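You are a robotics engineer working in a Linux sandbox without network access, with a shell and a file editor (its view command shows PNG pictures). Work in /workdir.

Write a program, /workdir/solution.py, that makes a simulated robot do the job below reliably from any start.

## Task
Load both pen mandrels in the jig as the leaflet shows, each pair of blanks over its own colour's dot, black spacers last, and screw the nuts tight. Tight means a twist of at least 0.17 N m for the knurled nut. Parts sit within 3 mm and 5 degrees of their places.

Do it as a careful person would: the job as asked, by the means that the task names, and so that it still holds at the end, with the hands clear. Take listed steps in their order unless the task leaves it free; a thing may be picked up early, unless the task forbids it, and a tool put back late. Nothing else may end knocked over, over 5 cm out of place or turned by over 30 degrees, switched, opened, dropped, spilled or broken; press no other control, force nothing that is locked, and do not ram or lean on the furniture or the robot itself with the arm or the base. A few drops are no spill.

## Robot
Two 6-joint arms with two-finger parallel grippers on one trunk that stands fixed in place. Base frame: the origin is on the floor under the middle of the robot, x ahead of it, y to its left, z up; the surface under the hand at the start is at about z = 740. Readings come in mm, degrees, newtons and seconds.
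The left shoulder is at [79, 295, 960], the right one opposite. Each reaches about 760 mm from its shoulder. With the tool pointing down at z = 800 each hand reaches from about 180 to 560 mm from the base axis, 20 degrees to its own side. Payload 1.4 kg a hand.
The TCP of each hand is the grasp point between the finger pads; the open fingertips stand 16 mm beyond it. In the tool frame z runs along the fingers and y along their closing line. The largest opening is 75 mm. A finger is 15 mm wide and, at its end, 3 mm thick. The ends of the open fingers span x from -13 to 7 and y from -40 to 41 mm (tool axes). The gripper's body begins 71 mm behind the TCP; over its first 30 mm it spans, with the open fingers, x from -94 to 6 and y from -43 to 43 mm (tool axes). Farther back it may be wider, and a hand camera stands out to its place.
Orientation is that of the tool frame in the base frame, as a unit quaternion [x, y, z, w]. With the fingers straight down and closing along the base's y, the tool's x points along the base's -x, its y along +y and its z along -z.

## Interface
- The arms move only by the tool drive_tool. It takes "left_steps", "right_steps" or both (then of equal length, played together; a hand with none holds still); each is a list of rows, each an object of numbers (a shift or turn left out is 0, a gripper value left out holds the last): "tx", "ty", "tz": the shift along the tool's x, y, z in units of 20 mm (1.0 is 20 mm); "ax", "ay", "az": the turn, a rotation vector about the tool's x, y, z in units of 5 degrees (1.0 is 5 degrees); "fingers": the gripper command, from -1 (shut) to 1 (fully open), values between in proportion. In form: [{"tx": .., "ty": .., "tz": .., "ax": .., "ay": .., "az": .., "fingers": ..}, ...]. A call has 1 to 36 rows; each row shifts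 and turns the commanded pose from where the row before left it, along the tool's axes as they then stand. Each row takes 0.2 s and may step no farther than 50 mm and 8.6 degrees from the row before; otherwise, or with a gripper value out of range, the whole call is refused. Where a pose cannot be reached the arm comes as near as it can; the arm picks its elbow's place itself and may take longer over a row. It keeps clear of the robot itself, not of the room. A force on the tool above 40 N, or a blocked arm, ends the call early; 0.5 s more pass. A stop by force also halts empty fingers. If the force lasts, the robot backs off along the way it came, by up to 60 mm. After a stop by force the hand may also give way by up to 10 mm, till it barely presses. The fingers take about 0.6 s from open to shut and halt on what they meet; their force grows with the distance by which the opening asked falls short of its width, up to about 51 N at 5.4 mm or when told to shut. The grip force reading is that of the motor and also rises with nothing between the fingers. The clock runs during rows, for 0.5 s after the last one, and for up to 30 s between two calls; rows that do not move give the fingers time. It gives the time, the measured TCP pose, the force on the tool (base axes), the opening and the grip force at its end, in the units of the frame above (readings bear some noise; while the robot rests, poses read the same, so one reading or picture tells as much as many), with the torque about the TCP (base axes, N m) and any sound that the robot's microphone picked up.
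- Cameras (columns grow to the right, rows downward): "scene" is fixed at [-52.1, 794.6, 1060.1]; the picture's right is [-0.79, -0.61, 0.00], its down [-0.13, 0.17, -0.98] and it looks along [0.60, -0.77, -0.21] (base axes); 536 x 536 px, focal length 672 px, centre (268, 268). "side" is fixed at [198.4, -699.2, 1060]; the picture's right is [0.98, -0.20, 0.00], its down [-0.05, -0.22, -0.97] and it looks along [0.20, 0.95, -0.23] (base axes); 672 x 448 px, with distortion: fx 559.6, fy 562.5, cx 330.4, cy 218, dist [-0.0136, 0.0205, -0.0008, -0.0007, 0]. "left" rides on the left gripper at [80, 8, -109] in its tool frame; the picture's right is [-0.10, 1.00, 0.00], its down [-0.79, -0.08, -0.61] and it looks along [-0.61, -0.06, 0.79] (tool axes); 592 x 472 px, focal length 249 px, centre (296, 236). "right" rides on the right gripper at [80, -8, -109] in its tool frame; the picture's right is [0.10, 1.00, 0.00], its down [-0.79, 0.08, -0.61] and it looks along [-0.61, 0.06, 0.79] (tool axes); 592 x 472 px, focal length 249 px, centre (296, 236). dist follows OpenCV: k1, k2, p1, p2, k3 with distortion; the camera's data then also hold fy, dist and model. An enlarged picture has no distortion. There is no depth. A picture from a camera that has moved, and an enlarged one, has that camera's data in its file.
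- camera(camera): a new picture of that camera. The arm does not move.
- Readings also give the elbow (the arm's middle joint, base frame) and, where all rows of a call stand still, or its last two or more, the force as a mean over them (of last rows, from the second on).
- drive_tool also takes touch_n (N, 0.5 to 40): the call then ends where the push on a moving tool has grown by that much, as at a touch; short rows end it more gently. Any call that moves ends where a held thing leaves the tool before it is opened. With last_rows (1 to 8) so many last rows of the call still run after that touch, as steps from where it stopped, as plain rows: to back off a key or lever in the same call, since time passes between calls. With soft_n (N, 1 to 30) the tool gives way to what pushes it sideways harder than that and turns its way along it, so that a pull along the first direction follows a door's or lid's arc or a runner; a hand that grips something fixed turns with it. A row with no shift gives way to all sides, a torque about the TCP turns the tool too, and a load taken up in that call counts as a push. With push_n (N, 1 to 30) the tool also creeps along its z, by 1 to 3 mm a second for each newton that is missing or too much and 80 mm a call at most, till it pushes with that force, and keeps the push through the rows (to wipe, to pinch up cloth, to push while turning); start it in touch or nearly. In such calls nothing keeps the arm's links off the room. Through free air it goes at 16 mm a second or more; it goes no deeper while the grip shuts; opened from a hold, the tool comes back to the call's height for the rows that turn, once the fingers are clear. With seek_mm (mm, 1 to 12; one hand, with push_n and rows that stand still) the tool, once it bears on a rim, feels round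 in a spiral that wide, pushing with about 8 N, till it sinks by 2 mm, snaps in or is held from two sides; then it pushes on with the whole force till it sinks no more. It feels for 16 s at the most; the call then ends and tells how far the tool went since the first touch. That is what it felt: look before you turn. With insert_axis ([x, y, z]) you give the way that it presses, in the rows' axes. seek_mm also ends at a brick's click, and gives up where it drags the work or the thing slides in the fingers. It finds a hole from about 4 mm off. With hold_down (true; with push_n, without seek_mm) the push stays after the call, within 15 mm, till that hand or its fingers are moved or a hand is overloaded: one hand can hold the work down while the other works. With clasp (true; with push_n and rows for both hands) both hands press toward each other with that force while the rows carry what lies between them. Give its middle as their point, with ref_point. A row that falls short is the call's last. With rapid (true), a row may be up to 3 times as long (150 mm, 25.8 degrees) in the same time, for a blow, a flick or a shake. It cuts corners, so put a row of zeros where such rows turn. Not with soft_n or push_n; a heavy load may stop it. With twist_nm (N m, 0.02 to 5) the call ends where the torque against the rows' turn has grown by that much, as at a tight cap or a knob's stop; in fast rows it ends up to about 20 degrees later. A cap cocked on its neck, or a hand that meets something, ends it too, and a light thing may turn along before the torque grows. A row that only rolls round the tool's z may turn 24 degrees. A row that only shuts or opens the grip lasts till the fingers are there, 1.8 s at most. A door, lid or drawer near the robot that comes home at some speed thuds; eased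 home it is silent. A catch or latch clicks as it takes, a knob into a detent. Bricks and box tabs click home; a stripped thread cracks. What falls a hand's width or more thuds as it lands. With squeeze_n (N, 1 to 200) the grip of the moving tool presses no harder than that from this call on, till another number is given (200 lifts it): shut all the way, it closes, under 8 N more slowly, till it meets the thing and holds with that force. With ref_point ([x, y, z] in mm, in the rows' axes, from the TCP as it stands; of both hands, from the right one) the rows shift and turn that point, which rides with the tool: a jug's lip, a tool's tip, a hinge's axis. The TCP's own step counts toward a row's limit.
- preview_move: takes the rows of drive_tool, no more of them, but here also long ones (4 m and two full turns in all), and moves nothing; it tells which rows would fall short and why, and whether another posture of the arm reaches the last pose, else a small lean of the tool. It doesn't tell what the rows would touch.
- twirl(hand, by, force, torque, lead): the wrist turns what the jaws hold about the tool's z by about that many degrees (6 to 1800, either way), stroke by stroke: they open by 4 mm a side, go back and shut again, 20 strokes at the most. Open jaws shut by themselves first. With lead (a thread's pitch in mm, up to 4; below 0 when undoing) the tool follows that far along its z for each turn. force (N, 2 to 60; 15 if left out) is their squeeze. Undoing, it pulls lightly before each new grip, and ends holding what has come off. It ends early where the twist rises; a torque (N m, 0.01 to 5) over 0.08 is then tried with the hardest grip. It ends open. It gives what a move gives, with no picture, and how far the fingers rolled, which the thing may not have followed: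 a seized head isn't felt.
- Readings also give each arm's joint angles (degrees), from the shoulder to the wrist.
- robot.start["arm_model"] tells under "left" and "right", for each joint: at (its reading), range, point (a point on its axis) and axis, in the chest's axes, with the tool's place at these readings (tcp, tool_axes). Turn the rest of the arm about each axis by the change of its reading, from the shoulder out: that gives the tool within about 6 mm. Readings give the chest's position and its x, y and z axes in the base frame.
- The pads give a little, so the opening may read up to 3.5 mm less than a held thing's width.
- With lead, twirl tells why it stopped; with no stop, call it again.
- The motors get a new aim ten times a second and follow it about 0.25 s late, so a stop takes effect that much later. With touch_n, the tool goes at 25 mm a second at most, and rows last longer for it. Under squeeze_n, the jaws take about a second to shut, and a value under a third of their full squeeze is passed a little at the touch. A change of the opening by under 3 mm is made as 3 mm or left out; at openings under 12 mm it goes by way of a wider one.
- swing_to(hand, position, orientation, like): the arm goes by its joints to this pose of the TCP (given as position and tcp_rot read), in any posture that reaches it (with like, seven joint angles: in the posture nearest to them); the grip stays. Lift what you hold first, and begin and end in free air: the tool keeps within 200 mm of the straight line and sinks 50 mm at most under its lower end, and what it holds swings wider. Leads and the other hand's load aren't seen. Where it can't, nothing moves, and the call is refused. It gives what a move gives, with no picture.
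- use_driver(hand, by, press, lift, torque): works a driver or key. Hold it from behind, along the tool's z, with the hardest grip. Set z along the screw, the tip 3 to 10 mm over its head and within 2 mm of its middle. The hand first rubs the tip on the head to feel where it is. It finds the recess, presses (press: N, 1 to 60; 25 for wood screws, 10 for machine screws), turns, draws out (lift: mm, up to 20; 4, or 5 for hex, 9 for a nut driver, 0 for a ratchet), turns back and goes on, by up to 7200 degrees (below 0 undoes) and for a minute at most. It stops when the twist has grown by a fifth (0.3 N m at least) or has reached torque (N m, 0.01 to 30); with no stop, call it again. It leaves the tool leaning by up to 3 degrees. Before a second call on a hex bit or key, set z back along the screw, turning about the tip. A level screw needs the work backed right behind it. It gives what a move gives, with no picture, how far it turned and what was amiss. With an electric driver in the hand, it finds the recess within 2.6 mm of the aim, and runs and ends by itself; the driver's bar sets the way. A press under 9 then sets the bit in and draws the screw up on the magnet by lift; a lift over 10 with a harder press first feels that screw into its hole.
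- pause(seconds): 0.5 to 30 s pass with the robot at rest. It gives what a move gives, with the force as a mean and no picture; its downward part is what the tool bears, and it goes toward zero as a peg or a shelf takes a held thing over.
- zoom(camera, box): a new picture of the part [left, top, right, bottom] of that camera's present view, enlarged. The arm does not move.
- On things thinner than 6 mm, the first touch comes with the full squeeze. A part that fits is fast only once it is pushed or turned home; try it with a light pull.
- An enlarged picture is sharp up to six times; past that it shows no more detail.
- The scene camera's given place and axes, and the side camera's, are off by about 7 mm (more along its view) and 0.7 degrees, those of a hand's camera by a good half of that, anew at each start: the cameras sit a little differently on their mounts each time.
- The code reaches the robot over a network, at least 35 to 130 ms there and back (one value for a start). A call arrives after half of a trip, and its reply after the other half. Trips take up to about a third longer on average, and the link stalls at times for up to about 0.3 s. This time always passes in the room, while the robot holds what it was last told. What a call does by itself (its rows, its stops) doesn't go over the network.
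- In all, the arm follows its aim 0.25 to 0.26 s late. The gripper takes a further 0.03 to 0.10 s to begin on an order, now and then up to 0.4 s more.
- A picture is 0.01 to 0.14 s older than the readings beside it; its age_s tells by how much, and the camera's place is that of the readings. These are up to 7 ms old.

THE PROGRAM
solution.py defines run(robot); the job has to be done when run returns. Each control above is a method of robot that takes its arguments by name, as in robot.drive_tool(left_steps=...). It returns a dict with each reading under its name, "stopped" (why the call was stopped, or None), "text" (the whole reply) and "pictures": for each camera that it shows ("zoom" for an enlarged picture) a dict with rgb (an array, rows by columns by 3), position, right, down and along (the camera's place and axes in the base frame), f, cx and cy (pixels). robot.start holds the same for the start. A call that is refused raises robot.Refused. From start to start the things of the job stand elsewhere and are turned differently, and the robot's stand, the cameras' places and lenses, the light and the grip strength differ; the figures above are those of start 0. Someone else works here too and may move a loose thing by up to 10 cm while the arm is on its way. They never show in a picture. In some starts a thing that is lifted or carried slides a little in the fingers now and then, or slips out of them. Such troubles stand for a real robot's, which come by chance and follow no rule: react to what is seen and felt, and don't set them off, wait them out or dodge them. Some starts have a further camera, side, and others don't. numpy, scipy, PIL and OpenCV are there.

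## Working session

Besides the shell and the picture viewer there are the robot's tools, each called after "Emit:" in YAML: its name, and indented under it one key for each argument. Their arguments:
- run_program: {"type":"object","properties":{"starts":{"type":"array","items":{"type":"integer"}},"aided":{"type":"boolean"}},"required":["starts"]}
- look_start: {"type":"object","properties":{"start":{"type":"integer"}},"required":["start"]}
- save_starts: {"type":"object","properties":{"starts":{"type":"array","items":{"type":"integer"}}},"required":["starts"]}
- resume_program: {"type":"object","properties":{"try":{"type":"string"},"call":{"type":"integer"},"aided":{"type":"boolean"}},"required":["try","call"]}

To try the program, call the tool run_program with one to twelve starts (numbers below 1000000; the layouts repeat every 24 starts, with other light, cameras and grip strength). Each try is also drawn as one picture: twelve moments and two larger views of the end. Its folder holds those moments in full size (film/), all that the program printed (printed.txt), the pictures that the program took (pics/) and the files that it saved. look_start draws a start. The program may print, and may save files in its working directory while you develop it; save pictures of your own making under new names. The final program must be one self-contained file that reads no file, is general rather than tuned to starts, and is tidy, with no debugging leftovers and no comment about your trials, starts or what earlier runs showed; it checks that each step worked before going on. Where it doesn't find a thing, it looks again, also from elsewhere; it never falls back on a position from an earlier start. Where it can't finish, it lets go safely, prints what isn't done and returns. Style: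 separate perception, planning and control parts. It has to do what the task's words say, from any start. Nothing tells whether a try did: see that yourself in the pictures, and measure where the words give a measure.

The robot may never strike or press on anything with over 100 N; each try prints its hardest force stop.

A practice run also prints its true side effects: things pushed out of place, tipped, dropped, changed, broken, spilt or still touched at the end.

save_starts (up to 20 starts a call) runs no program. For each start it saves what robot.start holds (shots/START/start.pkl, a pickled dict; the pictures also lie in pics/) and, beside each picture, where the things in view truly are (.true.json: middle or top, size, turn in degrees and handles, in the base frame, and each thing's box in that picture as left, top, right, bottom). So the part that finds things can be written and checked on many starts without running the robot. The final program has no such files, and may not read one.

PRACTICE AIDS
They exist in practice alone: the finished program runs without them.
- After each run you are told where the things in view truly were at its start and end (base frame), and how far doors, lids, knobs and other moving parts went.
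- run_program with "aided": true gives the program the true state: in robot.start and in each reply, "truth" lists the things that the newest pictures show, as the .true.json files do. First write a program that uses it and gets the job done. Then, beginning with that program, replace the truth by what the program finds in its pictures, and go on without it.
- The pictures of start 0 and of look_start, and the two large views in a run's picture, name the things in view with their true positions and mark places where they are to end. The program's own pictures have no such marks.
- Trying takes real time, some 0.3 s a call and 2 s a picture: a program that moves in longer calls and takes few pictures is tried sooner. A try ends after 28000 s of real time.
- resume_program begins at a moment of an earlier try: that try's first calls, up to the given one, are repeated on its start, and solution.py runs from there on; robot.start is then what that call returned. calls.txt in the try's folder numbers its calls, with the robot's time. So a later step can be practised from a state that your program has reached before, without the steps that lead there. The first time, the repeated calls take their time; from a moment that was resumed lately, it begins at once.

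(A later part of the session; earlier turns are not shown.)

```bash
cd /workdir; cat src/e_control.py src/f_survey.py
```

```text
# ======================================================================================
# Control
# ======================================================================================

# Degrees by which each joint trails its aim: without load, for each N m of load, and to one side.
FRICTION = np.array([0.37, 0.65, 1.0, 0.75, 0.85, 0.85])
LOAD_FRICTION = np.array([0, 0.095, 0, 0.25, 0, 0])
BIAS = np.array([0.0, -0.35, -0.1, 0.0, 0.0, 0.0])
COMPLIANCE = np.array([0, 0.6, 0.7, 5, 5, 5])             # degrees for each N m that a held thing adds
STICTION = np.array([0.45, 0.6, 0.45, 0.4, 0.4, 0.35])
TAP_GAIN = np.array([0.45, 0.38, 0.48, 0.4, 0.42, 0.38])   # how far a joint follows a tap of one row
GEAR_PLAY, READING_NOISE = 0.15, 0.1
STRETCHED = 44.0                                         # with the elbow straighter, a tap throws the hand about
STAGE = 40.0


class Arm:
    """One arm with its hand and camera."""

    def __init__(self, robot, side, world):
        self.robot, self.side, self.world = robot, side, world
        self.chain = Chain(robot.start, side)
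        self.play, self.joints, self.load = np.zeros(6), self.chain.zero, None
        self.stiction = np.array([STICTION] * 2)         # downward and upward, as last felt
        self.drift = np.zeros(6)                         # by how much moves have lately missed
        self.read(robot.start)
        self.aim = self.joints
        self.command = self.chain.read_pose(self.joints)

    # ---- Readings

    def read(self, reply):
        self.reply = reply
        pose = pose_of(self.reading("position"), Rotation.from_quat(self.reading("tcp_rot")).as_matrix())
        self.moved_to(self.chain.joints_at(pose, self.reading("joint angles")[JOINTS], [0.05] * 3 + [0.1] * 3))

    def reading(self, name):
        return np.array(self.reply[f"{self.side}_{name}"], float)

    def moved_to(self, joints):
        change = joints - self.joints
        self.play = np.clip(self.play + change * (np.abs(change) > READING_NOISE) / GEAR_PLAY, -1, 1)
        self.joints = joints

    gap = property(lambda self: float(self.reading("finger_gap")))
    twist = property(lambda self: float(self.reading("torque")[2]))
    pose = property(lambda self: self.chain.pose(self.joints, self.play))
    held = property(lambda self: self.load.posed(self.pose @ self.load.pose))

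    def view(self, box):
        """An enlarged picture, with the camera where it truly is."""
        view = View(self.robot.zoom(camera=self.side, box=[int(edge) for edge in box])["pictures"]["zoom"])
        tool = view.pose @ np.linalg.inv(self.chain.read_mount)
        self.moved_to(self.chain.joints_at(tool, self.joints, [0.05] * 3 + [0.01] * 3))
        view.pose = self.pose @ self.chain.mount()
        return view

    def wide_view(self):
        """The half of the picture that the hand leaves free, at twice the size."""
        width, height = self.frame.size // 2
        left, right = self.view((0, 0, width, height)), self.view((width, 0, 2 * width, height))
        gain = np.median((left.rgb[:, -1] + 1.0) / (right.rgb[:, 0] + 1.0), 0)
        halves = [left.rgb / np.maximum(gain, 1), right.rgb * np.minimum(gain, 1)]
        left.rgb, left.pose = np.hstack(halves).round().astype(np.uint8), right.pose
        return left

    def close_view(self, points, border=8.0):
        """An enlarged picture of these points, with a border in mm."""
        frame = self.frame
        pixels = frame.project(points)
        reach = np.ptp(pixels, axis=0) / 2 + border * frame.focal / frame.depth(points).min()
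        half = frame.size / 2 * np.clip((2 * reach / frame.size).max(), 1 / 6, 1)
        middle = np.clip((pixels.min(0) + pixels.max(0)) / 2, half, frame.size - half)
        return self.view(np.r_[middle - half, middle + half].round())

    @property
    def frame(self):
        """The camera as it now stands, without a new picture."""
        view = copy(self.chain.lens)
        view.pose = self.pose @ self.chain.mount()
        return view

    # ---- Moves

    def rows_to(self, aim, rapid):
        """The rows that take the commanded pose to these joint aims."""
        goal, rows = self.chain.read_pose(aim), []
        shift, turn = np.split(difference(goal, self.command), 2)
        count = int(max(np.linalg.norm(shift) / 49, np.linalg.norm(turn) / 8.5) / (1 + 2 * rapid)) + 1
        for _ in range(count):
            values = np.r_[shift @ self.command[:3, :3] / 20, turn @ self.command[:3, :3] / 5] / count
            rows.append(dict(zip(("tx", "ty", "tz", "ax", "ay", "az"), values.tolist())))
            self.command = pose_of(self.command[:3, 3] + shift / count, turned(turn / count) @ self.command[:3, :3])
        self.command, self.aim = goal, aim
        self.moved_to(np.clip(self.joints, aim - 3.5 * FRICTION, aim + 3.5 * FRICTION))
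        return rows

    def drive(self, aims, **options):
        """Go through joint aims, a row each."""
        self.send([row for aim in aims for row in self.rows_to(aim, "rapid" in options)], **options)

    def send(self, rows, **options):
        for first in range(0, len(rows), 36):
            self.read(self.robot.drive_tool(**{f"{self.side}_steps": rows[first:first + 36]}, **options))
            stopped = self.reply["stopped"] or any("out of reach" in key for key in self.reply) and "out of reach"
            if stopped:
                self.aim, self.command = self.joints, self.chain.read_pose(self.joints)
                self.resync()
                raise Stopped(f"the {self.side} arm was stopped: {stopped}")

    def resync(self):
        """Tell the arm its commanded pose outright; rows only tell it steps, whose errors add up."""
        with suppress(self.robot.Refused):
            self.read(self.robot.swing_to(hand=self.side, position=self.command[:3, 3].tolist(),
                                          orientation=Rotation.from_matrix(self.command[:3, :3]).as_quat().tolist(),
                                          like=self.reading("joint angles").tolist()))

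    def friction(self, joints):
        return FRICTION + LOAD_FRICTION * np.abs(self.chain.loads(joints))

    def bias(self, joints):
        """The middle of the friction's band: the aim that leaves each joint free of it."""
        if self.load is None:
            return BIAS + self.drift
        lifts = np.degrees(self.chain.jacobian(self.chain.links(joints), self.load.middle)[..., 2, :]) / 1000
        return BIAS + self.drift + COMPLIANCE * WEIGHTS[self.load.kind] * lifts

    def glide(self, way, rest=2, **options):
        """Go through joint poses, a row each, with aims that lead them by the friction."""
        way = np.vstack([way] + [way[-1]] * rest)
        leads = [np.clip((self.aim - self.bias(self.joints) - self.joints) / self.friction(self.joints), -1, 1)]
        for step in np.diff(way, axis=0, prepend=[self.joints]):
            leads.append(np.clip(leads[-1] + step / 0.15, -1, 1))
        self.drive(way + self.bias(way) + leads[1:] * self.friction(way), **options)

    def tap(self, wanted):
        """Move the joints by small angles: a short, strong aim breaks their friction."""
        before, way = self.joints, np.sign(wanted)
        index = (way > 0).astype(int), np.arange(6)
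        middle = before + self.bias(before)
        kick = way * (self.friction(before) + self.stiction[index]) + wanted / TAP_GAIN
        self.drive([middle, middle + kick, middle + wanted, middle + wanted], rapid=True)
        self.play[0] = 0.0                               # the jolt leaves the first joint anywhere in its play
        short = (np.abs(wanted) - (self.joints - before) * way) * np.abs(way)
        stuck = (short > 0.85 * np.abs(wanted)) & (way != 0)
        self.stiction[index] = np.clip(self.stiction[index] + 0.1 * stuck + np.clip(short, -0.25, 0.1) / 2, -0.3, 1.1)

    def miss(self, goal, point=(0, 0, 0)):
        """The shift of a point of the tool, and the turn, that would take the tool to the goal."""
        offset = pose_of(point, np.eye(3))
        return difference(goal @ offset, self.pose @ offset)

    def settle(self, goal, level, upright, turn=1.0, point=(0, 0, 0), tries=16):
        """Bring the tool within these tolerances of the goal; tells whether that was reached."""
        allowed, stretched = np.array([level, level, upright, turn, turn, turn]), self.joints[2] < STRETCHED
        for _ in range(2 if stretched else tries):
            miss = self.miss(goal, point) / allowed
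            if np.linalg.norm(miss) < 1:
                return True
            slope = self.chain.jacobian(self.chain.links(self.joints), point) / allowed[:, None]
            effects = np.linalg.norm(slope, axis=0)
            for held_still in (1e6, 0.0):                # the first joint has most play, so it is spared if it can be
                wanted = np.linalg.solve(slope.T @ slope + np.diag(0.03 * effects ** 2 + 0.3 + held_still * np.eye(6)[0]),
                                         slope.T @ miss)
                if np.linalg.norm(miss - slope @ wanted) < 0.8:
                    break
            if stretched or np.abs(wanted[:3]).max() > 1.0 or np.abs(wanted).max() > 2.0:
                self.follow([self.reach(goal)], 12)
            else:
                worth = np.abs(wanted) * effects
                self.tap(np.clip(wanted, -0.6, 0.6) * (worth > min(0.3, worth.max() / 2)))
        return np.linalg.norm(self.miss(goal, point) / allowed) < 1

    def follow(self, way, step=45.0, rest=2):
        self.glide(paced([self.joints, *way], step), rest)

    def straight(self, *goals, step=9.0, **options):
        """Move the tool along straight lines through these poses."""
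        pose, poses = self.pose, []
        for goal in goals:
            change = difference(goal, pose)
            count = int(np.linalg.norm(change * TURN_WEIGHT) / step) + 2
            shares = np.linspace(0, 1, count + 1)[1:, None]
            poses += list(pose_of(pose[:3, 3] + shares * change[:3], turned(shares * change[3:]) @ pose[:3, :3]))
            pose = goal
        way, reached = self.chain.solve(np.array(poses), self.joints)
        if not reached.all():
            raise Barred(f"the {self.side} arm can't go straight to its goal")
        self.glide(way, **options)

    def nodded(self, joints, depth):
        """These joints, with the hand lowered by the shoulder alone."""
        return joints + [0, -depth / self.chain.jacobian(self.chain.links(joints))[2, 1], 0, 0, 0, 0]

    def nod(self, depth):
        """Lower the hand in a way that lets no other joint stray."""
        self.glide(np.linspace(self.joints, self.nodded(self.joints, depth), 6)[1:])

    def above(self, pose, depth):
        """The pose from which a nod of that depth leads to this one."""
        return self.chain.pose(self.nodded(self.reach(pose), -depth))

    def swing(self, pose, centre, first, last, step=6.0, **options):
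        """Turn the tool from a pose about the upright through centre, from one angle to another."""
        count = int(abs(last - first) / step) + 2
        angles = np.interp(np.arange(1.0, count + 1), [0, 1, count - 1, count], [0, 0.5, count - 1.5, count - 1]) / (count - 1)
        way, reached = self.chain.solve(swung(pose, centre, first + angles * (last - first)))
        if not reached.all():
            raise Barred(f"the {self.side} arm can't swing round the nut")
        self.glide(way, **options)

    def back_off(self):
        """Out from between the things, by the way that leaves most room."""
        steps, options = np.linspace(0.2, 1, 5)[:, None], []
        for back, up in ((0, 50), (STAND_OFF, 0), (STAND_OFF, 20), (30, 45), (0, 20)):
            goals = shifted(self.pose, steps * (up * UP - back * forward(self.pose)))
            joints, reached = self.chain.solve(goals, self.joints)
            if reached.all():
                options.append((clearance(self.chain, joints, self.world.solids(), self.gap, self.load).sum(), goals[-1]))
        if options:
            self.straight(max(options, key=lambda option: option[0])[1])

    def travel(self, goal, watch=None):
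        """Go through free air to these joint readings; watch is called after each short stage."""
        self.resync()
        way = route(self.chain, self.joints, goal, self.world.solids(), self.gap, self.load)
        if way is None:
            raise Barred(f"the {self.side} arm has no free way")
        if watch:
            rows = paced(way, 25)
            gone = np.linalg.norm(np.diff(self.chain.pose(rows)[:, :3, 3], axis=0), axis=1).cumsum()
            for stage in np.split(rows, np.flatnonzero(np.diff(gone // STAGE, prepend=0)) + 1):
                self.glide(stage)
                watch()
        else:
            self.follow(way[1:])
            self.drift += 0.2 * np.clip(goal - self.joints, -1, 1) * (np.abs(goal - way[-2]) > 1.5)

    def reach(self, pose):
        """Joint readings for a pose near the present one, or else in the usual posture."""
        for near in (self.joints, None)[::1 if level_distance(pose[:3, 3], self.pose[:3, 3]) < 100 else -1]:
            joints, reached = self.chain.solve(pose, near)
            if reached:
                return joints
        raise Barred(f"the {self.side} arm can't reach its goal")

    def rise(self):
        """From the start, straight up to over the tallest thing."""
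        place = self.pose[:3, 3] * [1, 1, 0] + (TABLE + 312) * UP
        axes = tool_axes(bearing(place - self.chain.points[0]), 22)
        self.follow([self.chain.solve(pose_of(place, axes), self.joints)[0]])

    def park(self):
        """Out of the other arm's way."""
        outward = np.sign(self.chain.points[0, 1]) * 60
        place = self.chain.points[0] * [1, 1, 0] + 290 * heading(outward) + (TABLE + 315) * UP
        goal = self.chain.solve(pose_of(place, tool_axes(outward, 20)))[0]
        if span(goal, self.joints) > 60:
            self.travel(goal)

    # ---- Fingers

    def work_fingers(self, fingers, **options):
        with suppress(Stopped):                          # a stop halts the fingers, but eases the arm
            return self.send([{"fingers": fingers}, {}], **options)
        self.send([{"fingers": fingers}, {}], **options)

    def open(self, gap=FULL_GAP):
        self.load = None
        self.work_fingers(2 * min(gap / FULL_GAP, 1.0) - 1)

    def shut(self, force):
        self.work_fingers(-1.0, squeeze_n=force)

class Survey:
    """Looks over the table with both hands, calibrates the arms and maps what it finds."""

    def __init__(self, arms, world):
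        self.arms, self.world = arms, world
        self.shots, self.fingertips = [], {}
        self.random = np.random.default_rng(0)
        cells = np.stack(np.meshgrid(*[np.arange(*ends, 30) for ends in AREA], [TABLE + 6]), -1).reshape(-1, 3)
        self.cells = cells[np.min([level_distance(cells, arm.chain.points[0]) for arm in arms], 0) < 700]
        self.unseen = np.ones(len(self.cells))

    def take_turn(self, arm):
        for other in self.arms:
            if other is not arm:
                other.park()

    def shoot(self, arm):
        view = arm.wide_view()
        sightings = [(part.kind, view.project(part.middle), part.score, part.yaw) for part in find_parts(view, 0.52)]
        view.forget()
        self.unseen *= 1 - 0.75 * in_sight(arm.chain, arm.joints[None], self.cells, self.screens())[0]
        return Shot(arm.chain, arm.joints, arm.play, view, sightings)

    def screens(self):
        return [solid for body in self.world.of_kind("jig", "rack") for solid in solids_of(body)]

    def learn(self, arm):
        """Take a shot and let it correct the calibration."""
        known = [part for part, _ in gather(self.shots, 16)]
        self.shots.append(self.shoot(arm))
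        align(self.shots[-1], known)
        self.calibrate(22)

    def calibrate(self, tolerance):
        return adjust([arm.chain for arm in self.arms], self.shots, gather(self.shots, tolerance), self.fingertips)

    def interest(self, places):
        """What a look at each cell is worth: most where it is unseen and near to these places."""
        nearest = level_distance(self.cells[:, None], places).min(1)
        return self.unseen * (0.15 + np.exp(-(nearest / 170) ** 2))

    def go_to_best(self, arm, poses, merit):
        for index in np.argsort(-merit)[:8]:
            way = route(arm.chain, arm.joints, poses[index], self.world.solids(), arm.gap, arm.load)
            with suppress(Stopped):
                if way:
                    return arm.follow(way[1:], rest=4)
        raise Trouble(f"the {arm.side} arm finds no place to look from")

    def high_poses(self, arm):
        """Poses to look down from, and how well each shows each cell."""
        self.take_turn(arm)
        poses = viewpoints(arm.chain, self.world, 900, TABLE + 295, (8, 38), self.random)
        return poses, in_sight(arm.chain, poses, self.cells, self.screens())

    def explore(self, arm, looks):
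        """Look from above at the parts of the table that have been seen least."""
        poses, sight = self.high_poses(arm)
        for _ in range(looks):
            marks = np.array([part.middle for part, _ in gather(self.shots, 16)]).reshape(-1, 3)
            overlap = np.minimum(in_sight(arm.chain, poses, marks, self.screens()).sum(1), 4) + 0.5
            self.go_to_best(arm, poses, sight @ self.interest(marks if len(marks) else [[400.0, 0, TABLE]]) * overlap)
            self.learn(arm)

    def refine(self, arm, looks):
        """Look at the parts from postures like those of the work, each unlike those before."""
        self.take_turn(arm)
        poses = viewpoints(arm.chain, self.world, 900, TABLE + 130, (20, 48), self.random)
        marks = np.array([part.middle for part, members in gather(self.shots, 12) if len(members) > 1])
        sight = np.minimum(in_sight(arm.chain, poses, marks, self.screens()).sum(1), 7)
        for _ in range(looks):
            before = np.array([shot.joints for shot in self.shots if shot.chain is arm.chain])
            self.go_to_best(arm, poses, sight * np.linalg.norm(poses[:, None] - before, axis=-1).min(1) ** 0.7)
            self.learn(arm)

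    def see_fingertips(self, arm):
        views = [shot.view for shot in self.shots if shot.chain is arm.chain]
        own = copy(views[0])
        own.pose = arm.chain.mount()
        self.fingertips[arm.chain] = find_fingertips(views, own.project(FINGERTIP * [[1, -1, 1], [1, 1, 1]]))

    def map_fixtures(self):
        views = [shot.view for shot in self.shots]
        jig, rack = find_jig(views), find_mandrels(views)
        if jig and rack:
            self.world.jig, self.world.bodies = jig, [jig, *rack]
        return bool(jig and rack)

    def map_parts(self):
        """Put the best-seen parts of each kind on the map; tells whether all are there."""
        self.world.bodies = [body for body in self.world.bodies if body not in self.world.loose(*PARTS)]
        views = [shot.view for shot in self.shots]
        for part, members in sorted(gather(self.shots, 10), key=lambda group: -group[0].score):
            if (len(self.world.of_kind(part.kind)) < COUNTS[part.kind] and len(members) > 1
                    and all(level_distance(part.at, other.at) > 12 for other in self.world.bodies)):
                self.world.bodies.append(confirm(part, views, [3, 3, 0, 0, 0, 10 * (part.kind in BLANKS)], (3, 2, 2)))
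        return not self.world.missing()

    def map_clutter(self):
        solids = [solid for body in self.world.bodies for solid in solids_of(body)]
        circles = find_clutter([shot.view for shot in self.shots], lambda cells: distances(cells + UP, solids) < 25)
        self.world.clutter = [column(place, radius + 20) for place, radius in circles]

    def run(self):
        for arm in self.arms:
            arm.rise()
        for attempt in range(4):
            for arm in self.arms:
                self.explore(arm, 3 if attempt else 5)
            self.calibrate(14)
            if self.map_fixtures():
                break
        else:
            raise Trouble("the jig and the mandrels were not found")
        self.map_parts()
        self.map_clutter()
        for arm in self.arms[::-1]:
            self.refine(arm, 5)
            self.see_fingertips(arm)
        for attempts_left in (2, 1, 0):
            self.calibrate(10)
            self.map_fixtures()
            if self.map_parts() or not attempts_left:
                break
            for arm in self.arms:
                self.explore(arm, 2)
        self.map_clutter()
        self.world.mark_spots()
        self.world.stacks = [Stack(self.world.jig, side) for side in (1, -1)]

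    # ---- Things that have gone astray

    def mask_known(self, arm, view):
        for hull in finger_hulls(arm.pose, arm.gap) + [hull for body in self.world.bodies for hull in hulls_of(body)]:
            view.hide(hull)
        return view

    def is_new(self, place, least):
        """Whether a place on the table is this far from all that the map holds."""
        return AREA[0][0] - 30 < place[0] < AREA[0][1] and distances(place[None], self.world.solids())[0] > least

    def strays(self, arm, shot, lost):
        """The missing things that close views show where a shot has something that is not on the map."""
        view, tried, found = self.mask_known(arm, shot.view), [], []
        patches = sorted(find_patches(view), key=lambda patch: level_distance(view.at_height(patch[0], TABLE), lost))
        for pixel, kinds in [(pixel, (kind,)) for kind, pixel, *_ in shot.sightings] + patches:
            place = view.at_height(pixel, TABLE + 8)
            kinds = [kind for kind in self.world.missing() if kind in kinds]
            new = self.is_new(place, 5) or "mandrel" in kinds and self.is_new(view.at_height(pixel, TABLE + SHANK + 13), 5)
            if (kinds and new and len(tried) < 7 and level_distance(place, view.eye) < 520
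                    and all(level_distance(place, other) > 10 for other in tried)):
                tried.append(place)
                close = self.mask_known(arm, arm.close_view(place[None], 75 if "mandrel" in kinds else 35))
                found.append(max((identify(kind, close, place) for kind in kinds), key=lambda body: body.score))
        return [body for body in found if body.score > 0.55 and self.is_new(body.middle, 3)]

    def review(self, lost):
        """Find what the map lacks, beginning round the place where it was lost; two looks have to agree."""
        self.shots, self.unseen, earlier, latest = [], np.ones(len(self.cells)), [], []
        for arm in sorted(self.arms, key=lambda arm: level_distance(arm.chain.points[0], lost)) * 3:
            poses, sight = self.high_poses(arm)
            for _ in range(4):
                wanted = self.interest([lost]) + sum(40 * (level_distance(self.cells, body.middle) < 30) for body in latest)
                self.go_to_best(arm, poses, sight @ wanted * (span(poses, arm.joints) > 150))
                self.shots.append(self.shoot(arm))
                earlier, latest = earlier + latest, self.strays(arm, self.shots[-1], lost)
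                for body, other in product(latest, earlier):
                    if agree(body, other) and body.kind in self.world.missing() and self.is_new(body.middle, 3):
                        best = max(body, other, key=lambda each: each.score)
                        best = best.moved((body.middle + other.middle) / 2 - best.middle)
                        self.world.bodies.append(handier(self.arms, self.world, best))
                if not self.world.missing():
                    return
        raise Hopeless(f"a thing is not found again ({', '.join(self.world.missing())})")
```

```bash
cd /workdir; sed -n 1,270p src/g_skills.py
```

```text
# ======================================================================================
# Skills
# ======================================================================================

LOOSE_SQUEEZE, USUAL_SQUEEZE, FULL_SQUEEZE = 1, 22, 200
SQUEEZE = {"mandrel": FULL_SQUEEZE, "nut": 30}
SNUG, TIGHT = 0.13, 0.28                                 # N m; the job asks for 0.17 at least
NUT_GAP = 46.0
CARRIED = TABLE + JIG_HEIGHT + 14                        # the height of a carried mandrel's lower end
HIGHEST_HOLD = 148.0                                     # on a mandrel; from higher, its hexagon is out of sight
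HANGING_HOLD = 172.0                                     # from here up, its tip clears the palm of an upright hand
READY = 7.0                                              # over the tip, which a held part then leaves in sight


def tip_of(stack, bare=MANDREL - 40):
    """A mandrel with the piece to aim by: its tip, or the spacer right under it."""
    if stack.needs == "nut":
        low = stack.filled - HEIGHTS["spacer"]
        return replace(stack.bodies[0], feature=partial(raised_contour, kind="spacer", low=low), pivot=low + 8)
    return replace(stack.bodies[0], feature=partial(tip_contour, bare=max(bare, stack.filled + 2)), pivot=MANDREL - 6)


class Worker:
    """What one arm can do with the parts."""

    def __init__(self, arm, world):
        self.arm, self.world = arm, world

    # ---- Looking

    def look(self, body, radius, turning=(0, 0, 0), farther=0.03, least=0.55, held=False):
        """A close look at a body that lies within radius mm of where it is thought to be."""
        arm = self.arm
        view = arm.close_view(contour(body, arm.frame.eye)[0], radius)
        screens = [other for other in self.world.of_kind("mandrel", *PARTS) if level_distance(other.at, body.at) > 14
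                   and level_distance(other.at, view.eye) < level_distance(body.at, view.eye)]
        for screen in screens + [arm.held] if arm.load and not held else screens:
            for hull in hulls_of(screen):
                view.hide(hull)
        found = locate(body, view, radius, turning, farther, 1.5 * (held and body.height > 30))
        if body.kind == "mandrel" and body.lying:        # its rod looks the same all along
            found = found.moved(found.axes[:, 2] * ((body.middle - found.middle) @ found.axes[:, 2]))
        if found.score < least:
            raise Unseen(f"the {body.kind} is not seen where it should be")
        return Fix(found, unit(found.middle - view.eye), 1.0 if body.kind in PARTS or body.feature else 2.0, view)

    def holds(self):
        load = self.arm.load
        return load is not None and self.arm.gap > min(width_of(load), load.height) - 4

    @property
    def held_at(self):
        """How far from its lower end the mandrel is held."""
        return self.arm.load.local(ROD_PINCH)[2]

    def find_held_mandrel(self, sunk):
        """Look for the mandrel where it was, then wherever it may have slid, swung and rolled to."""
        arm, hangs = self.arm, self.held_at > HANGING_HOLD
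        held = collar_of(arm.held, SOCKET_DEPTH + 2) if sunk and not hangs else shank_of(arm.held)
        pinch = carried(arm.pose, arm.load.point([[0, 0, self.held_at]]) * [1, 0, 1])[0]
        view = arm.close_view(pinch - np.outer([100, 225] if hangs else [20, 105], held.axes[:, 2]), 40 if hangs else 22)
        search = partial(find_pinched, held, pinch, arm.pose[:3, 1], view)
        found = search(self.held_at + evenly(3, 1.5), evenly(1.5, 1.5), evenly(8, 8))
        if found.score < 0.72:
            holds, swings = (np.arange(165, 237, 5), evenly(21, 1.2)) if hangs else (np.arange(85, 170, 2.5), evenly(24, 3))
            found = max(found, search(holds, swings, np.arange(-30, 30, 7.5)), key=lambda body: body.score + 0.03 * (body is found))
        if found.score > 0.5:
            return found
        if not hangs and shows_bare_rod(held, pinch, view):
            raise Slid("the mandrel has slid through the fingers")
        raise Unseen("the mandrel is not seen in the hand")

    def find_held_part(self, turning):
        """Look for the part where it was, then where it may have slid or swung to."""
        held, pads = self.arm.held, self.arm.pose[:3, 1]
        axis, clear = held.axes[:, 2], 0.48 if held.kind == "steel" else 0.58
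        fixes = [self.look(held, 6, turning * axis, farther=0.0, least=0.0, held=True)]
        for swing in (0, 18):
            if fixes[-1].body.score > clear:
                break
            rough = self.look(held.moved(-5 * UP), 15, swing * pads, least=0.0, held=True).body
            fixes.append(self.look(rough, 4, swing / 4 * pads, farther=0.0, least=0.0, held=True))
            fixes[-1].body.score -= 0.08 * bool(swing)
        fix = max(fixes, key=lambda each: each.body.score)
        if fix.body.score < clear - 0.15:
            raise Unseen(f"the {held.kind} is not seen in the hand")
        found = fix.body
        if found.axes[:, 2] @ axis < 0.998:
            return found
        expected = held.moved(axis * ((found.at - held.at) @ axis))   # unless it has swung, the grip tells its distance too
        blend = combined([Fix(expected, fix.sight, 0.5), fix], 0.5)
        return found.moved(fix.sight * ((blend.middle - found.middle) @ fix.sight))

    def look_at_load(self, turning=0.0, sunk=False):
        """Correct where the held thing sits between the fingers."""
        arm = self.arm
        if not self.holds():
            raise Trouble(f"the {arm.load.kind} is not in the hand")
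        found = self.find_held_mandrel(sunk) if arm.load.kind == "mandrel" else self.find_held_part(turning)
        print("   load", (found.at - arm.held.at).round(1), turn_of(found.axes @ arm.held.axes.T).round(1), "%.2f" % found.score)
        arm.load = found.posed(np.linalg.inv(arm.pose) @ found.pose)

    def watch_mandrel(self):
        """A mandrel that slides stays between the fingers, so only a look tells."""
        before = self.held_at
        try:
            self.look_at_load()
        except Slid:
            raise
        except Unseen:
            return
        if self.held_at > min(before + 8, HIGHEST_HOLD):
            raise Slid("the mandrel has slid in the fingers")

    def carry(self, pose):
        """Take the held thing through free air, to this pose of the tool."""
        self.arm.travel(self.arm.reach(pose), self.watch_mandrel if self.arm.load.kind == "mandrel" else None)

    def holding(self, pose):
        """The tool's pose that puts the held thing at this one."""
        return pose @ np.linalg.inv(self.arm.load.pose)

    # ---- Taking

    def close_on(self, body, grip):
        """Shut the fingers, which pull the body into line with their pads."""
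        arm = self.arm
        arm.shut(SQUEEZE.get(body.kind, USUAL_SQUEEZE))
        least, most = [body.height if grip.endwise else width_of(body, askew) for askew in (0, 45 * bool(grip.askew))]
        if not least - 4 < arm.gap < most + 2.5:
            raise Trouble(f"the fingers did not close on the {body.kind} as they should")
        arm.load = load = body.posed(np.linalg.inv(arm.pose) @ body.pose)
        if not grip.endwise:
            pinch = load.point([0, 0, grip.height])
            axes = turned(np.degrees(np.cross(load.axes[:, 2], unit(load.axes[:, 2] * [1, 0, 1])))) @ load.axes
            askew = wrap(bearing(axes[1]), 90) * (body.kind in BLANKS and not grip.askew)
            arm.load = replace(load, at=pinch * [1, 0, 1] - grip.height * axes[:, 2], axes=axes @ yawed(askew))

    def lift(self, part, grip, height):
        """Raise a part just gripped; if it has slid in the fingers, set it back."""
        arm = self.arm
        arm.straight(shifted(arm.pose, height * UP))
        self.look_at_load(45 * bool(grip.askew))
        if arm.load.local(grip.pinch)[2] > part.height + 1.5:
            arm.straight(shifted(arm.pose, min(part.middle[2] - arm.held.middle[2], 0) * UP), step=7)
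            arm.open(arm.gap + 2 * JAW_ROOM)
            self.world.bodies.append(part)
            arm.back_off()
            raise Retry(f"the {part.kind} slid in the fingers")

    def raise_mandrel(self):
        """Lift the held mandrel over rack and jig."""
        arm = self.arm
        for _ in range(3):
            arm.straight(shifted(arm.pose, max(CARRIED - arm.held.at[2], 0) * UP))
            self.look_at_load()
            if self.held_at > HIGHEST_HOLD:
                break
            if arm.held.at[2] > CARRIED - 8:
                return
        raise Slid("the mandrel has slid too far in the fingers")

    def hang_mandrel(self, *way):
        """Ease the grip, go this way and stand the hand up, so that the mandrel swings to hang under it."""
        arm, yaw, held_at = self.arm, self.arm.held.yaw, max(self.held_at, HANGING_HOLD + 1)
        arm.shut(LOOSE_SQUEEZE)
        arm.straight(*way, hanging_pose(arm, (arm.pose, *way)[-1]))
        arm.shut(FULL_SQUEEZE)
        plumb = pose_of(carried(arm.pose, np.array([ROD_PINCH]))[0] - held_at * UP, yawed(yaw))
        arm.load = arm.load.posed(np.linalg.inv(arm.pose) @ plumb)

    def come_from_the_side(self, mandrel, grip, azimuth):
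        """Put the open fingers round a standing mandrel; returns it as it was seen."""
        arm, tool = self.arm, grip.tool(azimuth)
        arm.open(30)
        arm.travel(arm.reach(shifted(mandrel.pose @ tool, -STAND_OFF * forward(mandrel.pose @ tool))))
        fixes = [self.look(collar_of(mandrel), 12, 30 * UP)]
        if abs(wrap(fixes[0].body.yaw - mandrel.yaw)) > 12:
            mandrel.at, mandrel.axes = fixes[0].body.at, fixes[0].body.axes
            raise Retry("the mandrel is turned")
        arm.straight(fixes[0].body.pose @ tool)
        found = combined(fixes + [self.look(fixes[0].body, 5, 3 * UP)])
        arm.settle(found.pose @ tool, 1.0, 2.5)
        return found

    def come_from_above(self, part, grip, azimuth):
        """Put the open fingers round a thing on the table; returns it as it was seen."""
        arm, tool, hover = self.arm, grip.tool(azimuth), hover_height(part, grip) * UP
        turning = UP * (10 if part.lying else 4 * (part.kind in BLANKS))
        if part.kind == "mandrel":
            part = rod_of(part, grip.height)
        arm.open(grip.opening(part))
        arm.travel(arm.reach(shifted(part.pose @ tool, hover)))
        fixes = [self.look(part, 12, turning)]
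        found = combined([Fix(part, UP, 0.0), *fixes], 3.0)
        arm.settle(shifted(found.pose @ tool, hover), 2.0, 6.0, 2.0)
        arm.straight(arm.above(found.pose @ tool, 5), step=7)
        for _ in range(3):
            with suppress(Trouble):                      # from this low, a neighbour may hide it
                fixes.append(self.look(found, 5, farther=0.0, least=0.45))
                found = combined(fixes)
            ready = arm.above(found.pose @ tool, 5)
            if np.hypot(*arm.miss(ready)[:2]) < 1.5:
                break
            arm.settle(ready, 1.1, 2.5, 1.5)
        arm.nod(0.5 - arm.miss(found.pose @ tool)[2])
        print("   pick", arm.miss(found.pose @ tool)[:3])
        return found

    def take(self, body, grip, azimuth):
        arm, standing_mandrel = self.arm, body.kind == "mandrel" and not body.lying
        found = (self.come_from_the_side if standing_mandrel else self.come_from_above)(body, grip, azimuth)
        body.at, body.axes = found.at, found.axes
        if np.linalg.norm(arm.miss(found.pose @ grip.tool(azimuth))[:3]) > 6:
            raise Retry(f"the fingers do not get round the {body.kind}")
        self.close_on(found, grip)
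        self.world.bodies.remove(body)
        if standing_mandrel:
            self.raise_mandrel()
        elif body.kind == "mandrel":
            self.hang_mandrel(*shifted(raised(arm.chain, arm.pose, body, grip.height), 6 * UP))
        elif body.lying:
            arm.straight(shifted(arm.pose, (hover_height(body, grip) + 10) * UP))
        else:
            self.lift(body, grip, hover_height(body, grip) + 10)

    # ---- Fitting

    def upright_at(self, place, azimuth):
        """The pose of the held thing, upright at a place, with the fingers pointing along azimuth."""
        own = np.linalg.inv(self.arm.load.pose)
        return pose_of(place, yawed(azimuth - bearing(forward(own))))

    def bring(self, pose, step=6.0):
        """Move the held thing straight to a pose; returns how far above it the thing stays."""
        self.arm.straight(self.holding(pose), step=step)
        return self.arm.held.at[2] - pose[2, 3]

    def retreat(self):
        self.arm.straight(shifted(self.arm.pose, -STAND_OFF * forward(self.arm.pose)))

    def let_go(self):
        self.arm.open(width_of(self.arm.load) + 2 * JAW_ROOM + 2)
        self.retreat()

    def resting_at(self, place, grip, azimuth):
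        """The tool's pose that rests the held part at a place; where the hand can't get so low, the part leans."""
        if place.lying:
            return place.pose @ grip.tool(azimuth)
        azimuth += place.yaw + grip.askew
        tool = self.holding(self.upright_at(np.zeros(3), azimuth))
        lean = max(np.degrees(np.arccos(-tool[2, 2])) - steepest(place), 0)
        return pose_of(place.at + PARTS[place.kind][0] * np.sin(np.radians(lean)) * UP, turned(lean * heading(azimuth + 90))) @ tool

    def put_down(self, place, grip, azimuth):
        """Leave the held part on the table, as place shows it; returns it as it should now stand."""
        arm, hover = self.arm, (place.height - grip.height + 27) * UP
        self.carry(shifted(self.resting_at(place, grip, azimuth), hover))
        with suppress(Unseen):                           # the table stops it in any case
            self.look_at_load()
        goal = self.resting_at(place, grip, azimuth)
        arm.straight(arm.above(goal, 6), step=7)
        arm.nod((1.5 if place.lying else 3) - arm.miss(goal)[2])
        part = Body(place.kind, arm.held.at * [1, 1, 0] + TABLE * UP, yawed(arm.held.yaw))
        arm.open(grip.opening(part))
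        arm.straight(shifted(arm.pose, hover), step=7)
        return part

    def see_standing(self, part):
```

```bash
cd /workdir; sed -n 271,510p src/g_skills.py; cat src/h_job.py
```

```text
        found = self.look(part, 9, 6 * UP * (part.kind in BLANKS)).body
        self.world.bodies.append(replace(found, at=found.at * [1, 1, 0] + TABLE * UP))

    def enter(self, mouth):
        """Feel the held mandrel's taper into a hole."""
        arm = self.arm
        self.carry(self.holding(shifted(mouth, 14 * UP)))
        for offset in feeling_round(2.5):
            self.look_at_load()
            arm.settle(self.holding(shifted(mouth, offset + 3 * UP)), 0.8, 3.0, point=arm.load.at)
            if self.bring(shifted(mouth, offset - 22 * UP)) < 6.5:
                return
            self.bring(shifted(mouth, offset + 4 * UP))
        raise Trouble("the mandrel does not enter its hole")

    def stand_on_table(self):
        """Stand the held mandrel on a free spot."""
        arm = self.arm
        arm.straight(shifted(arm.pose, max(CARRIED - arm.held.at[2], 0) * UP))
        pose = parking_pose(arm, self.world)
        if pose is None:
            raise Barred("there is no place to stand the mandrel on")
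        arm.travel(arm.reach(self.holding(shifted(pose, (CARRIED - TABLE) * UP))))
        self.bring(shifted(pose, 12 * UP))
        with suppress(Unseen):
            self.look_at_load()
        arm.settle(self.holding(shifted(pose, 8 * UP)), 4.0, 4.0, point=arm.load.at, tries=5)
        for depth in range(0, 70, 6):
            left = self.bring(shifted(pose, -depth * UP)) + depth
            print("   lower", depth, "%.1f" % left, arm.held.at.round(1), arm.held.axes[:, 2])
            if left > 5:
                break
        return Body("mandrel", arm.held.at * [1, 1, 0] + TABLE * UP, yawed(arm.held.yaw))

    def set_mandrel_aside(self):
        """Let go of a mandrel where it stands safely, so that it can be gripped anew."""
        arm, hole = self.arm, None
        try:
            self.look_at_load(sunk=True)
            if arm.held.at[2] < TABLE + RACK_HEIGHT - 15 and self.held_at < HANGING_HOLD:
                hole = hole_under(self.world, arm.held.at)
        except Slid:                                     # it may reach down to the table
            longest = np.clip(arm.pose[2, 3] - TABLE, self.held_at, MANDREL)
            arm.load = arm.load.moved((self.held_at - longest) * arm.load.axes[:, 2])
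            hole = hole_under(self.world, arm.pose[:3, 3])
            if hole is None:
                arm.straight(shifted(arm.pose, (CARRIED - TABLE) * UP))
                self.hang_mandrel()
                self.look_at_load()
        except Unseen:
            pass
        self.world.bodies.append(self.stand_on_table() if hole is None else Body("mandrel", hole, yawed(arm.held.yaw)))
        arm.open(FULL_GAP / 2)
        self.retreat()

    def find_socket(self, stack, tool):
        """Place a socket by looking past the held mandrel on both sides."""
        socket, ahead, fixes = Body("socket", stack.socket, self.world.jig.axes), forward(tool), []
        left = np.cross(UP, ahead) * np.sign(np.cross(UP, ahead) @ (self.arm.pose - tool)[:3, 3])
        for side in (45, -45):
            self.carry(shifted(tool, side * left - 70 * ahead))
            fixes.append(self.look(socket, 9))
        return combined(fixes)

    def insert_mandrel(self, stack, azimuth):
        arm, jig = self.arm, self.world.jig
        axes = self.upright_at(stack.socket, azimuth)[:3, :3]
        axes = yawed(wrap(jig.yaw - bearing(axes[:, 0]), 60)) @ axes
        socket = self.find_socket(stack, self.holding(pose_of(stack.socket + 18 * UP, axes)))
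        self.enter(pose_of(socket.at, axes))
        mandrel = Body("mandrel", socket.at - (SHANK + SOCKET_DEPTH) * UP, jig.axes)
        for twist in (0, 5, -5, 10, -10, 18, -18, 0):
            if self.bring(pose_of(mandrel.at - 4 * UP, yawed(twist) @ axes)) < 7.5:
                break
            self.look_at_load(sunk=True)
        self.look_at_load(sunk=True)
        found = arm.held
        print("   stand", (found.point(COLLAR_TOP * UP) - mandrel.point(COLLAR_TOP * UP)).round(1))
        if np.linalg.norm((found.point(SHANK * UP) - mandrel.point(SHANK * UP)) / [7, 7, 2 * SOCKET_DEPTH]) > 1:
            raise Trouble("the mandrel is not in its socket")
        self.world.bodies.append(mandrel)
        self.let_go()
        with suppress(Unseen):
            found = self.look(collar_of(mandrel, SOCKET_DEPTH + 2), 14, 30 * UP, least=0.45).body
        if found.at[2] - mandrel.at[2] > 5:
            mandrel.at, mandrel.axes = mandrel.at + SOCKET_DEPTH * UP, yawed(found.yaw)
            raise Retry("the mandrel stands too high in its socket")
        stack.bodies.append(mandrel)

    def aim_at_tip(self, stack, azimuth, offset, fixes):
        """Hold the part over the rod, from where a nod puts it on the tip."""
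        arm = self.arm
        for attempt in range(8):
            tip = combined(fixes)
            ready = arm.above(self.holding(self.upright_at(tip.top + offset, azimuth)), READY)
            miss = arm.miss(ready, arm.load.at)
            if attempt == 0:
                arm.straight(ready)
                self.look_at_load()
            elif np.hypot(*miss[:2]) < 0.7 + 0.05 * attempt and abs(miss[2]) < 2.5:
                break
            else:
                arm.settle(ready, 0.55, 2.0, 2.0, point=arm.load.at, tries=8)
            fixes.append(self.look(tip, 5, least=0.25))
        stack.shift(tip.top - stack.bodies[0].top)

    def engage(self, stack, azimuth):
        """Put the held part's bore over the rod's tip; a part that meets the tip slides ahead on it."""
        arm = self.arm
        self.carry(self.holding(self.upright_at(stack.bodies[0].top + 26 * UP, azimuth)))
        for ahead in (-0.4, -1.5, -0.4, -3.0, 1.5):
            fixes = [self.look(tip_of(stack), 8, least=0.25)]
            self.aim_at_tip(stack, azimuth, ahead * heading(azimuth), fixes)
            top = stack.bodies[0].top
            arm.nod(arm.held.at[2] - top[2] + 9)
            print("   engage", ahead, arm.held.at - top, np.array([(f.body.top - top) @ f.sight for f in fixes]).round(1))
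            if top[2] - arm.held.at[2] > 4.5 and level_distance(top, arm.held.at) < 5:
                return
            arm.nod(-16)
        raise Trouble(f"the {arm.load.kind} does not go onto the rod")

    def see_seated(self, stack, part):
        """Enter a part in its stack once it is seen to sit there."""
        arm, pose = self.arm, self.arm.pose
        for aside in (0, 25, -25):
            with suppress(Trouble):
                if aside:
                    arm.travel(arm.reach(shifted(pose, aside * pose[:3, 1] - 15 * forward(pose))))
                found = self.look(part, 7, 45 * UP * (part.kind in BLANKS), least=0.42).body
                print("   seated %.2f" % found.score, found.at - part.at, "yaw %.0f" % wrap(found.yaw - self.world.jig.yaw, 90))
                if abs(found.at[2] - part.at[2]) < 5:
                    stack.bodies.append(part)
                    return self.world.bodies.append(part)
        raise Unseen(f"the {part.kind} is not seen on the rod")

    def look_on_rod(self, stack, kind, grip, azimuth):
        """A part that was lost at the rod may have slid down it."""
        part = Body(kind, np.zeros(3), yawed(azimuth))
        part.at = stack.bodies[0].point(NUT_START * UP) if kind == "nut" else stack.seat(part)
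        tool = pose_of(part.at, np.eye(3)) @ grip.tool(azimuth)
        rise = max(stack.entry(part)[2] - part.at[2] - 80, 0)
        self.arm.travel(self.arm.reach(shifted(tool, rise * UP - STAND_OFF * forward(tool))))
        with suppress(Unseen):
            self.see_seated(stack, part)

    def thread_part(self, stack, azimuth):
        """Lead the held part down the rod as far as the hand can go, and let it slide home."""
        arm = self.arm
        self.engage(stack, azimuth)
        top, seat = stack.bodies[0].top, stack.seat(arm.load)
        start, part = self.holding(self.upright_at(top, azimuth)), arm.load.posed(self.upright_at(seat, azimuth))
        depth = free_depth(arm, start, top[2] - seat[2] - 2, self.world)
        arm.straight(shifted(start, -min(depth, part.height + THREAD + 4) * UP))
        apart = 0.0
        with suppress(Unseen):
            apart = level_distance(self.look(tip_of(stack, MANDREL), 12, least=0.4).body.top, arm.held.top)
        print("   apart %.1f" % apart)
        if apart > 6.5:
            arm.straight(shifted(start, 2 * READY * UP))
            raise Trouble(f"the {part.kind} went past the rod")
        with suppress(Stopped):
            arm.straight(shifted(start, -depth * UP))
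        print("   lowered", "%.0f of %.0f" % (depth, top[2] - seat[2]), arm.miss(shifted(start, -depth * UP))[:3].round(1))
        self.let_go()
        self.see_seated(stack, part)

    # ---- The nut

    def start_nut(self, stack, azimuth):
        """Slide the nut down to where the thread takes it, and give it its first turn."""
        arm = self.arm
        self.engage(stack, azimuth)
        seat = stack.bodies[0].point([0, 0, NUT_START])
        nut, start = arm.load.posed(self.upright_at(seat, azimuth)), self.holding(self.upright_at(seat - UP, azimuth))
        with suppress(Stopped):
            arm.nod(arm.held.at[2] - seat[2] + 3)
            arm.swing(start, seat, 0, max(free_turn(arm, start, seat, self.world.solids(stack.bodies)), -90), twist_nm=SNUG)
        arm.open(NUT_GAP)
        arm.swing(start, seat, -arm.miss(start)[5], 0, 8)
        self.retreat()
        self.see_seated(stack, nut)

    def wrench(self, start, centre):
        """Turn a snug nut in small steps; returns the greatest twist that two readings agreed on."""
        arm = self.arm
        arm.swing(start, centre, 0, -6, 3)
        idle = max(0.02, arm.twist)
        arm.shut(FULL_SQUEEZE)
        twists, gaps = [0.0], []
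        for angle in np.arange(-6, -50, -2.0):
            arm.swing(start, centre, angle, angle - 2)
            twists.append(arm.twist - idle)
            gaps.append(arm.gap)
            if twists[-1] > TIGHT:
                arm.send([{}])
                twists[-1] = min(twists[-1], arm.twist - idle + 0.03)
            if twists[-1] > TIGHT or arm.gap < 2 * PARTS["nut"][0] - 4:
                break
        print("   wrench idle %.2f" % idle, np.array(twists), np.array(gaps))
        return max(twists)

    def line_up(self, stack, tool, look):
        """Put the open fingers round the nut; returns the tool's pose."""
        arm, nut = self.arm, stack.bodies[-1]
        if look:
            arm.resync()
            with suppress(Unseen):
                stack.shift((self.look(nut, 4, farther=0.0, least=0.35).body.at - nut.at) * [0.5, 0.5, 1])
        arm.settle(nut.pose @ tool, 1.8, 3.0, 2.0, tries=5)
        return nut.pose @ tool

    def screw_down(self, stack, grip, azimuth):
        """Turn the nut stroke by stroke till it is snug, then wrench it tight."""
        arm, nut, tool = self.arm, stack.bodies[-1], grip.tool(azimuth)
        nut.axes = np.eye(3)
        arm.open(NUT_GAP)
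        arm.travel(arm.reach(shifted(nut.pose @ tool, -STAND_OFF * forward(tool))))
        stack.shift(self.look(nut, 8, least=0.35).body.at - nut.at)
        arm.straight(nut.pose @ tool)
        sweep = free_turn(arm, nut.pose @ tool, nut.at, self.world.solids(stack.bodies))
        twist = 0.0
        for stroke in range(12 + int(8 * 360 / max(-sweep, 30))):
            start = self.line_up(stack, tool, twist > SNUG or stroke % 3 == 0)
            try:
                if twist >= SNUG:
                    twist = self.wrench(start, nut.at)
                else:
                    arm.shut(USUAL_SQUEEZE)
                    arm.swing(start, nut.at, 0, sweep, twist_nm=SNUG)
            except Stopped:
                twist = SNUG
            angle = -arm.miss(start)[5]
            print("   stroke", stroke, "%.0f" % angle, arm.gap, "%.2f" % twist, "over spacer %.1f" % (nut.at[2] - stack.bodies[-2].top[2]))
            nut.at = nut.at + angle / 360 * PITCH * UP
            arm.open(NUT_GAP)
            arm.swing(start, nut.at, angle, 0, 8)
            if twist > TIGHT:
                stack.tight = True
                return self.retreat()
        raise Trouble("the nut does not get tight")

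# ======================================================================================
# The job
# ======================================================================================

class Job:
    MOST_SETBACKS = 20

    def __init__(self, robot):
        self.world = World()
        self.arms = [Arm(robot, side, self.world) for side in ("left", "right")]
        self.survey = Survey(self.arms, self.world)
        self.worker, self.transfer = None, None          # these stay set while a step is unfinished
        self.lost, self.doubted = None, []

    def call_up(self, arm):
        self.survey.take_turn(arm)
        self.worker = Worker(arm, self.world)
        return self.worker

    def take(self, transfer):
        worker, body = self.call_up(transfer.arm), transfer.body
        try:
            worker.take(body, transfer.grip, transfer.taking)
        except Trouble as trouble:
            self.world.mishaps.append((transfer.arm.chain, body.pose @ transfer.grip.tool(transfer.taking)))
            if not isinstance(trouble, (Retry, Barred)):
                self.doubt(body)
            raise

    def doubt(self, body):
        """A thing that was not where the map has it is taken off the map; one in a hole only the third time."""
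        self.doubted.append(body)
        if body in self.world.bodies and (hole_under(self.world, body.at) is None or self.doubted.count(body) > 2):
            self.world.bodies.remove(body)

    def put_down(self, place, azimuth):
        """A part that has lain may roll or tip back, so it is left to be searched for."""
        part, self.lost = self.worker.put_down(place, self.transfer.grip, azimuth), place.at
        if not self.transfer.body.lying:
            self.worker.see_standing(part)

    def deliver(self, transfer):
        worker, goal, grip, kind = self.worker, transfer.goal, transfer.grip, transfer.body.kind
        if goal is None:
            return worker.set_mandrel_aside()
        if isinstance(goal, Body):
            return self.put_down(goal, transfer.leaving)
        fit_in = {"mandrel": worker.insert_mandrel, "nut": worker.start_nut}.get(kind, worker.thread_part)
        for attempts_left in (3, 2, 1, 0):
            try:
                return fit_in(goal, self.world.jig.yaw + transfer.leaving)
            except Trouble as trouble:
                if not worker.holds():
                    raise
                if not attempts_left:
                    entry = pose_of(goal.entry(transfer.body), self.world.jig.axes)
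                    self.world.mishaps.append((transfer.arm.chain, entry @ grip.tool(transfer.leaving)))
                    raise
                print(f"Trying again: {trouble}.")
            if kind == "mandrel":
                worker.raise_mandrel()
            else:
                worker.arm.back_off()

    def recover(self):
        """Get the hand empty and into the open after a setback."""
        worker, arm, transfer = self.worker, self.worker.arm, self.transfer
        kind, goal, self.lost = transfer.body.kind, transfer.goal, arm.pose[:3, 3]
        if worker.holds() and kind == "mandrel":
            return worker.set_mandrel_aside()
        if worker.holds():
            arm.back_off()
            return self.put_down(transfer.body, transfer.taking)
        arm.open(min(arm.gap + 2 * JAW_ROOM, FULL_GAP))
        arm.back_off()
        if (isinstance(goal, Stack) and goal.bodies and goal.needs == kind and kind in self.world.missing()
                and level_distance(self.lost, goal.socket) < 80):
            worker.look_on_rod(goal, kind, transfer.grip, self.world.jig.yaw + transfer.leaving)

    def step(self):
        """Do the next thing that is left to do."""
        loose_nuts = [stack for stack in self.world.stacks if stack.needs is None and not stack.tight]
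        if self.worker:
            self.recover()
        elif self.world.missing():
            self.survey.review(self.world.jig.at if self.lost is None else self.lost)
        elif loose_nuts:
            arm, grip, azimuth = best_wrench(self.arms, self.world, loose_nuts[0])
            self.call_up(arm).screw_down(loose_nuts[0], grip, azimuth)
        else:
            transfer = next_transfer(self.arms, self.world)
            if transfer is None:
                raise Hopeless("no hand can get at the next part")
            self.transfer = transfer
            self.take(transfer)
            self.deliver(transfer)
        self.worker = None

    def work(self):
        self.survey.run()
        setbacks = 0
        while self.worker or not all(stack.tight for stack in self.world.stacks):
            try:
                self.step()
            except Trouble as trouble:
                print(f"Setback: {trouble}.")
                setbacks += 1
                if setbacks > self.MOST_SETBACKS:
                    raise Hopeless("there were too many setbacks") from trouble

    def finish(self):
        """Leave the hands empty and clear, and tell what is left undone."""
        for _ in range(2):
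            with suppress(Trouble):
                if self.worker:
                    self.recover()
                self.worker = None
        for arm in self.arms:
            with suppress(Trouble):
                arm.park()
        for stack in self.world.stacks:
            if stack.needs:
                print(f"The {stack.colour} side still lacks: {', '.join(ORDER[len(stack.bodies):])}.")
            elif not stack.tight:
                print(f"The nut on the {stack.colour} side is not tight.")


def run(robot):
    job = Job(robot)
    try:
        job.work()
        print("Both mandrels are loaded and their nuts are tight.")
    except (Hopeless, Trouble) as reason:
        print(f"The job is not done: {reason}.")
    job.finish()
```

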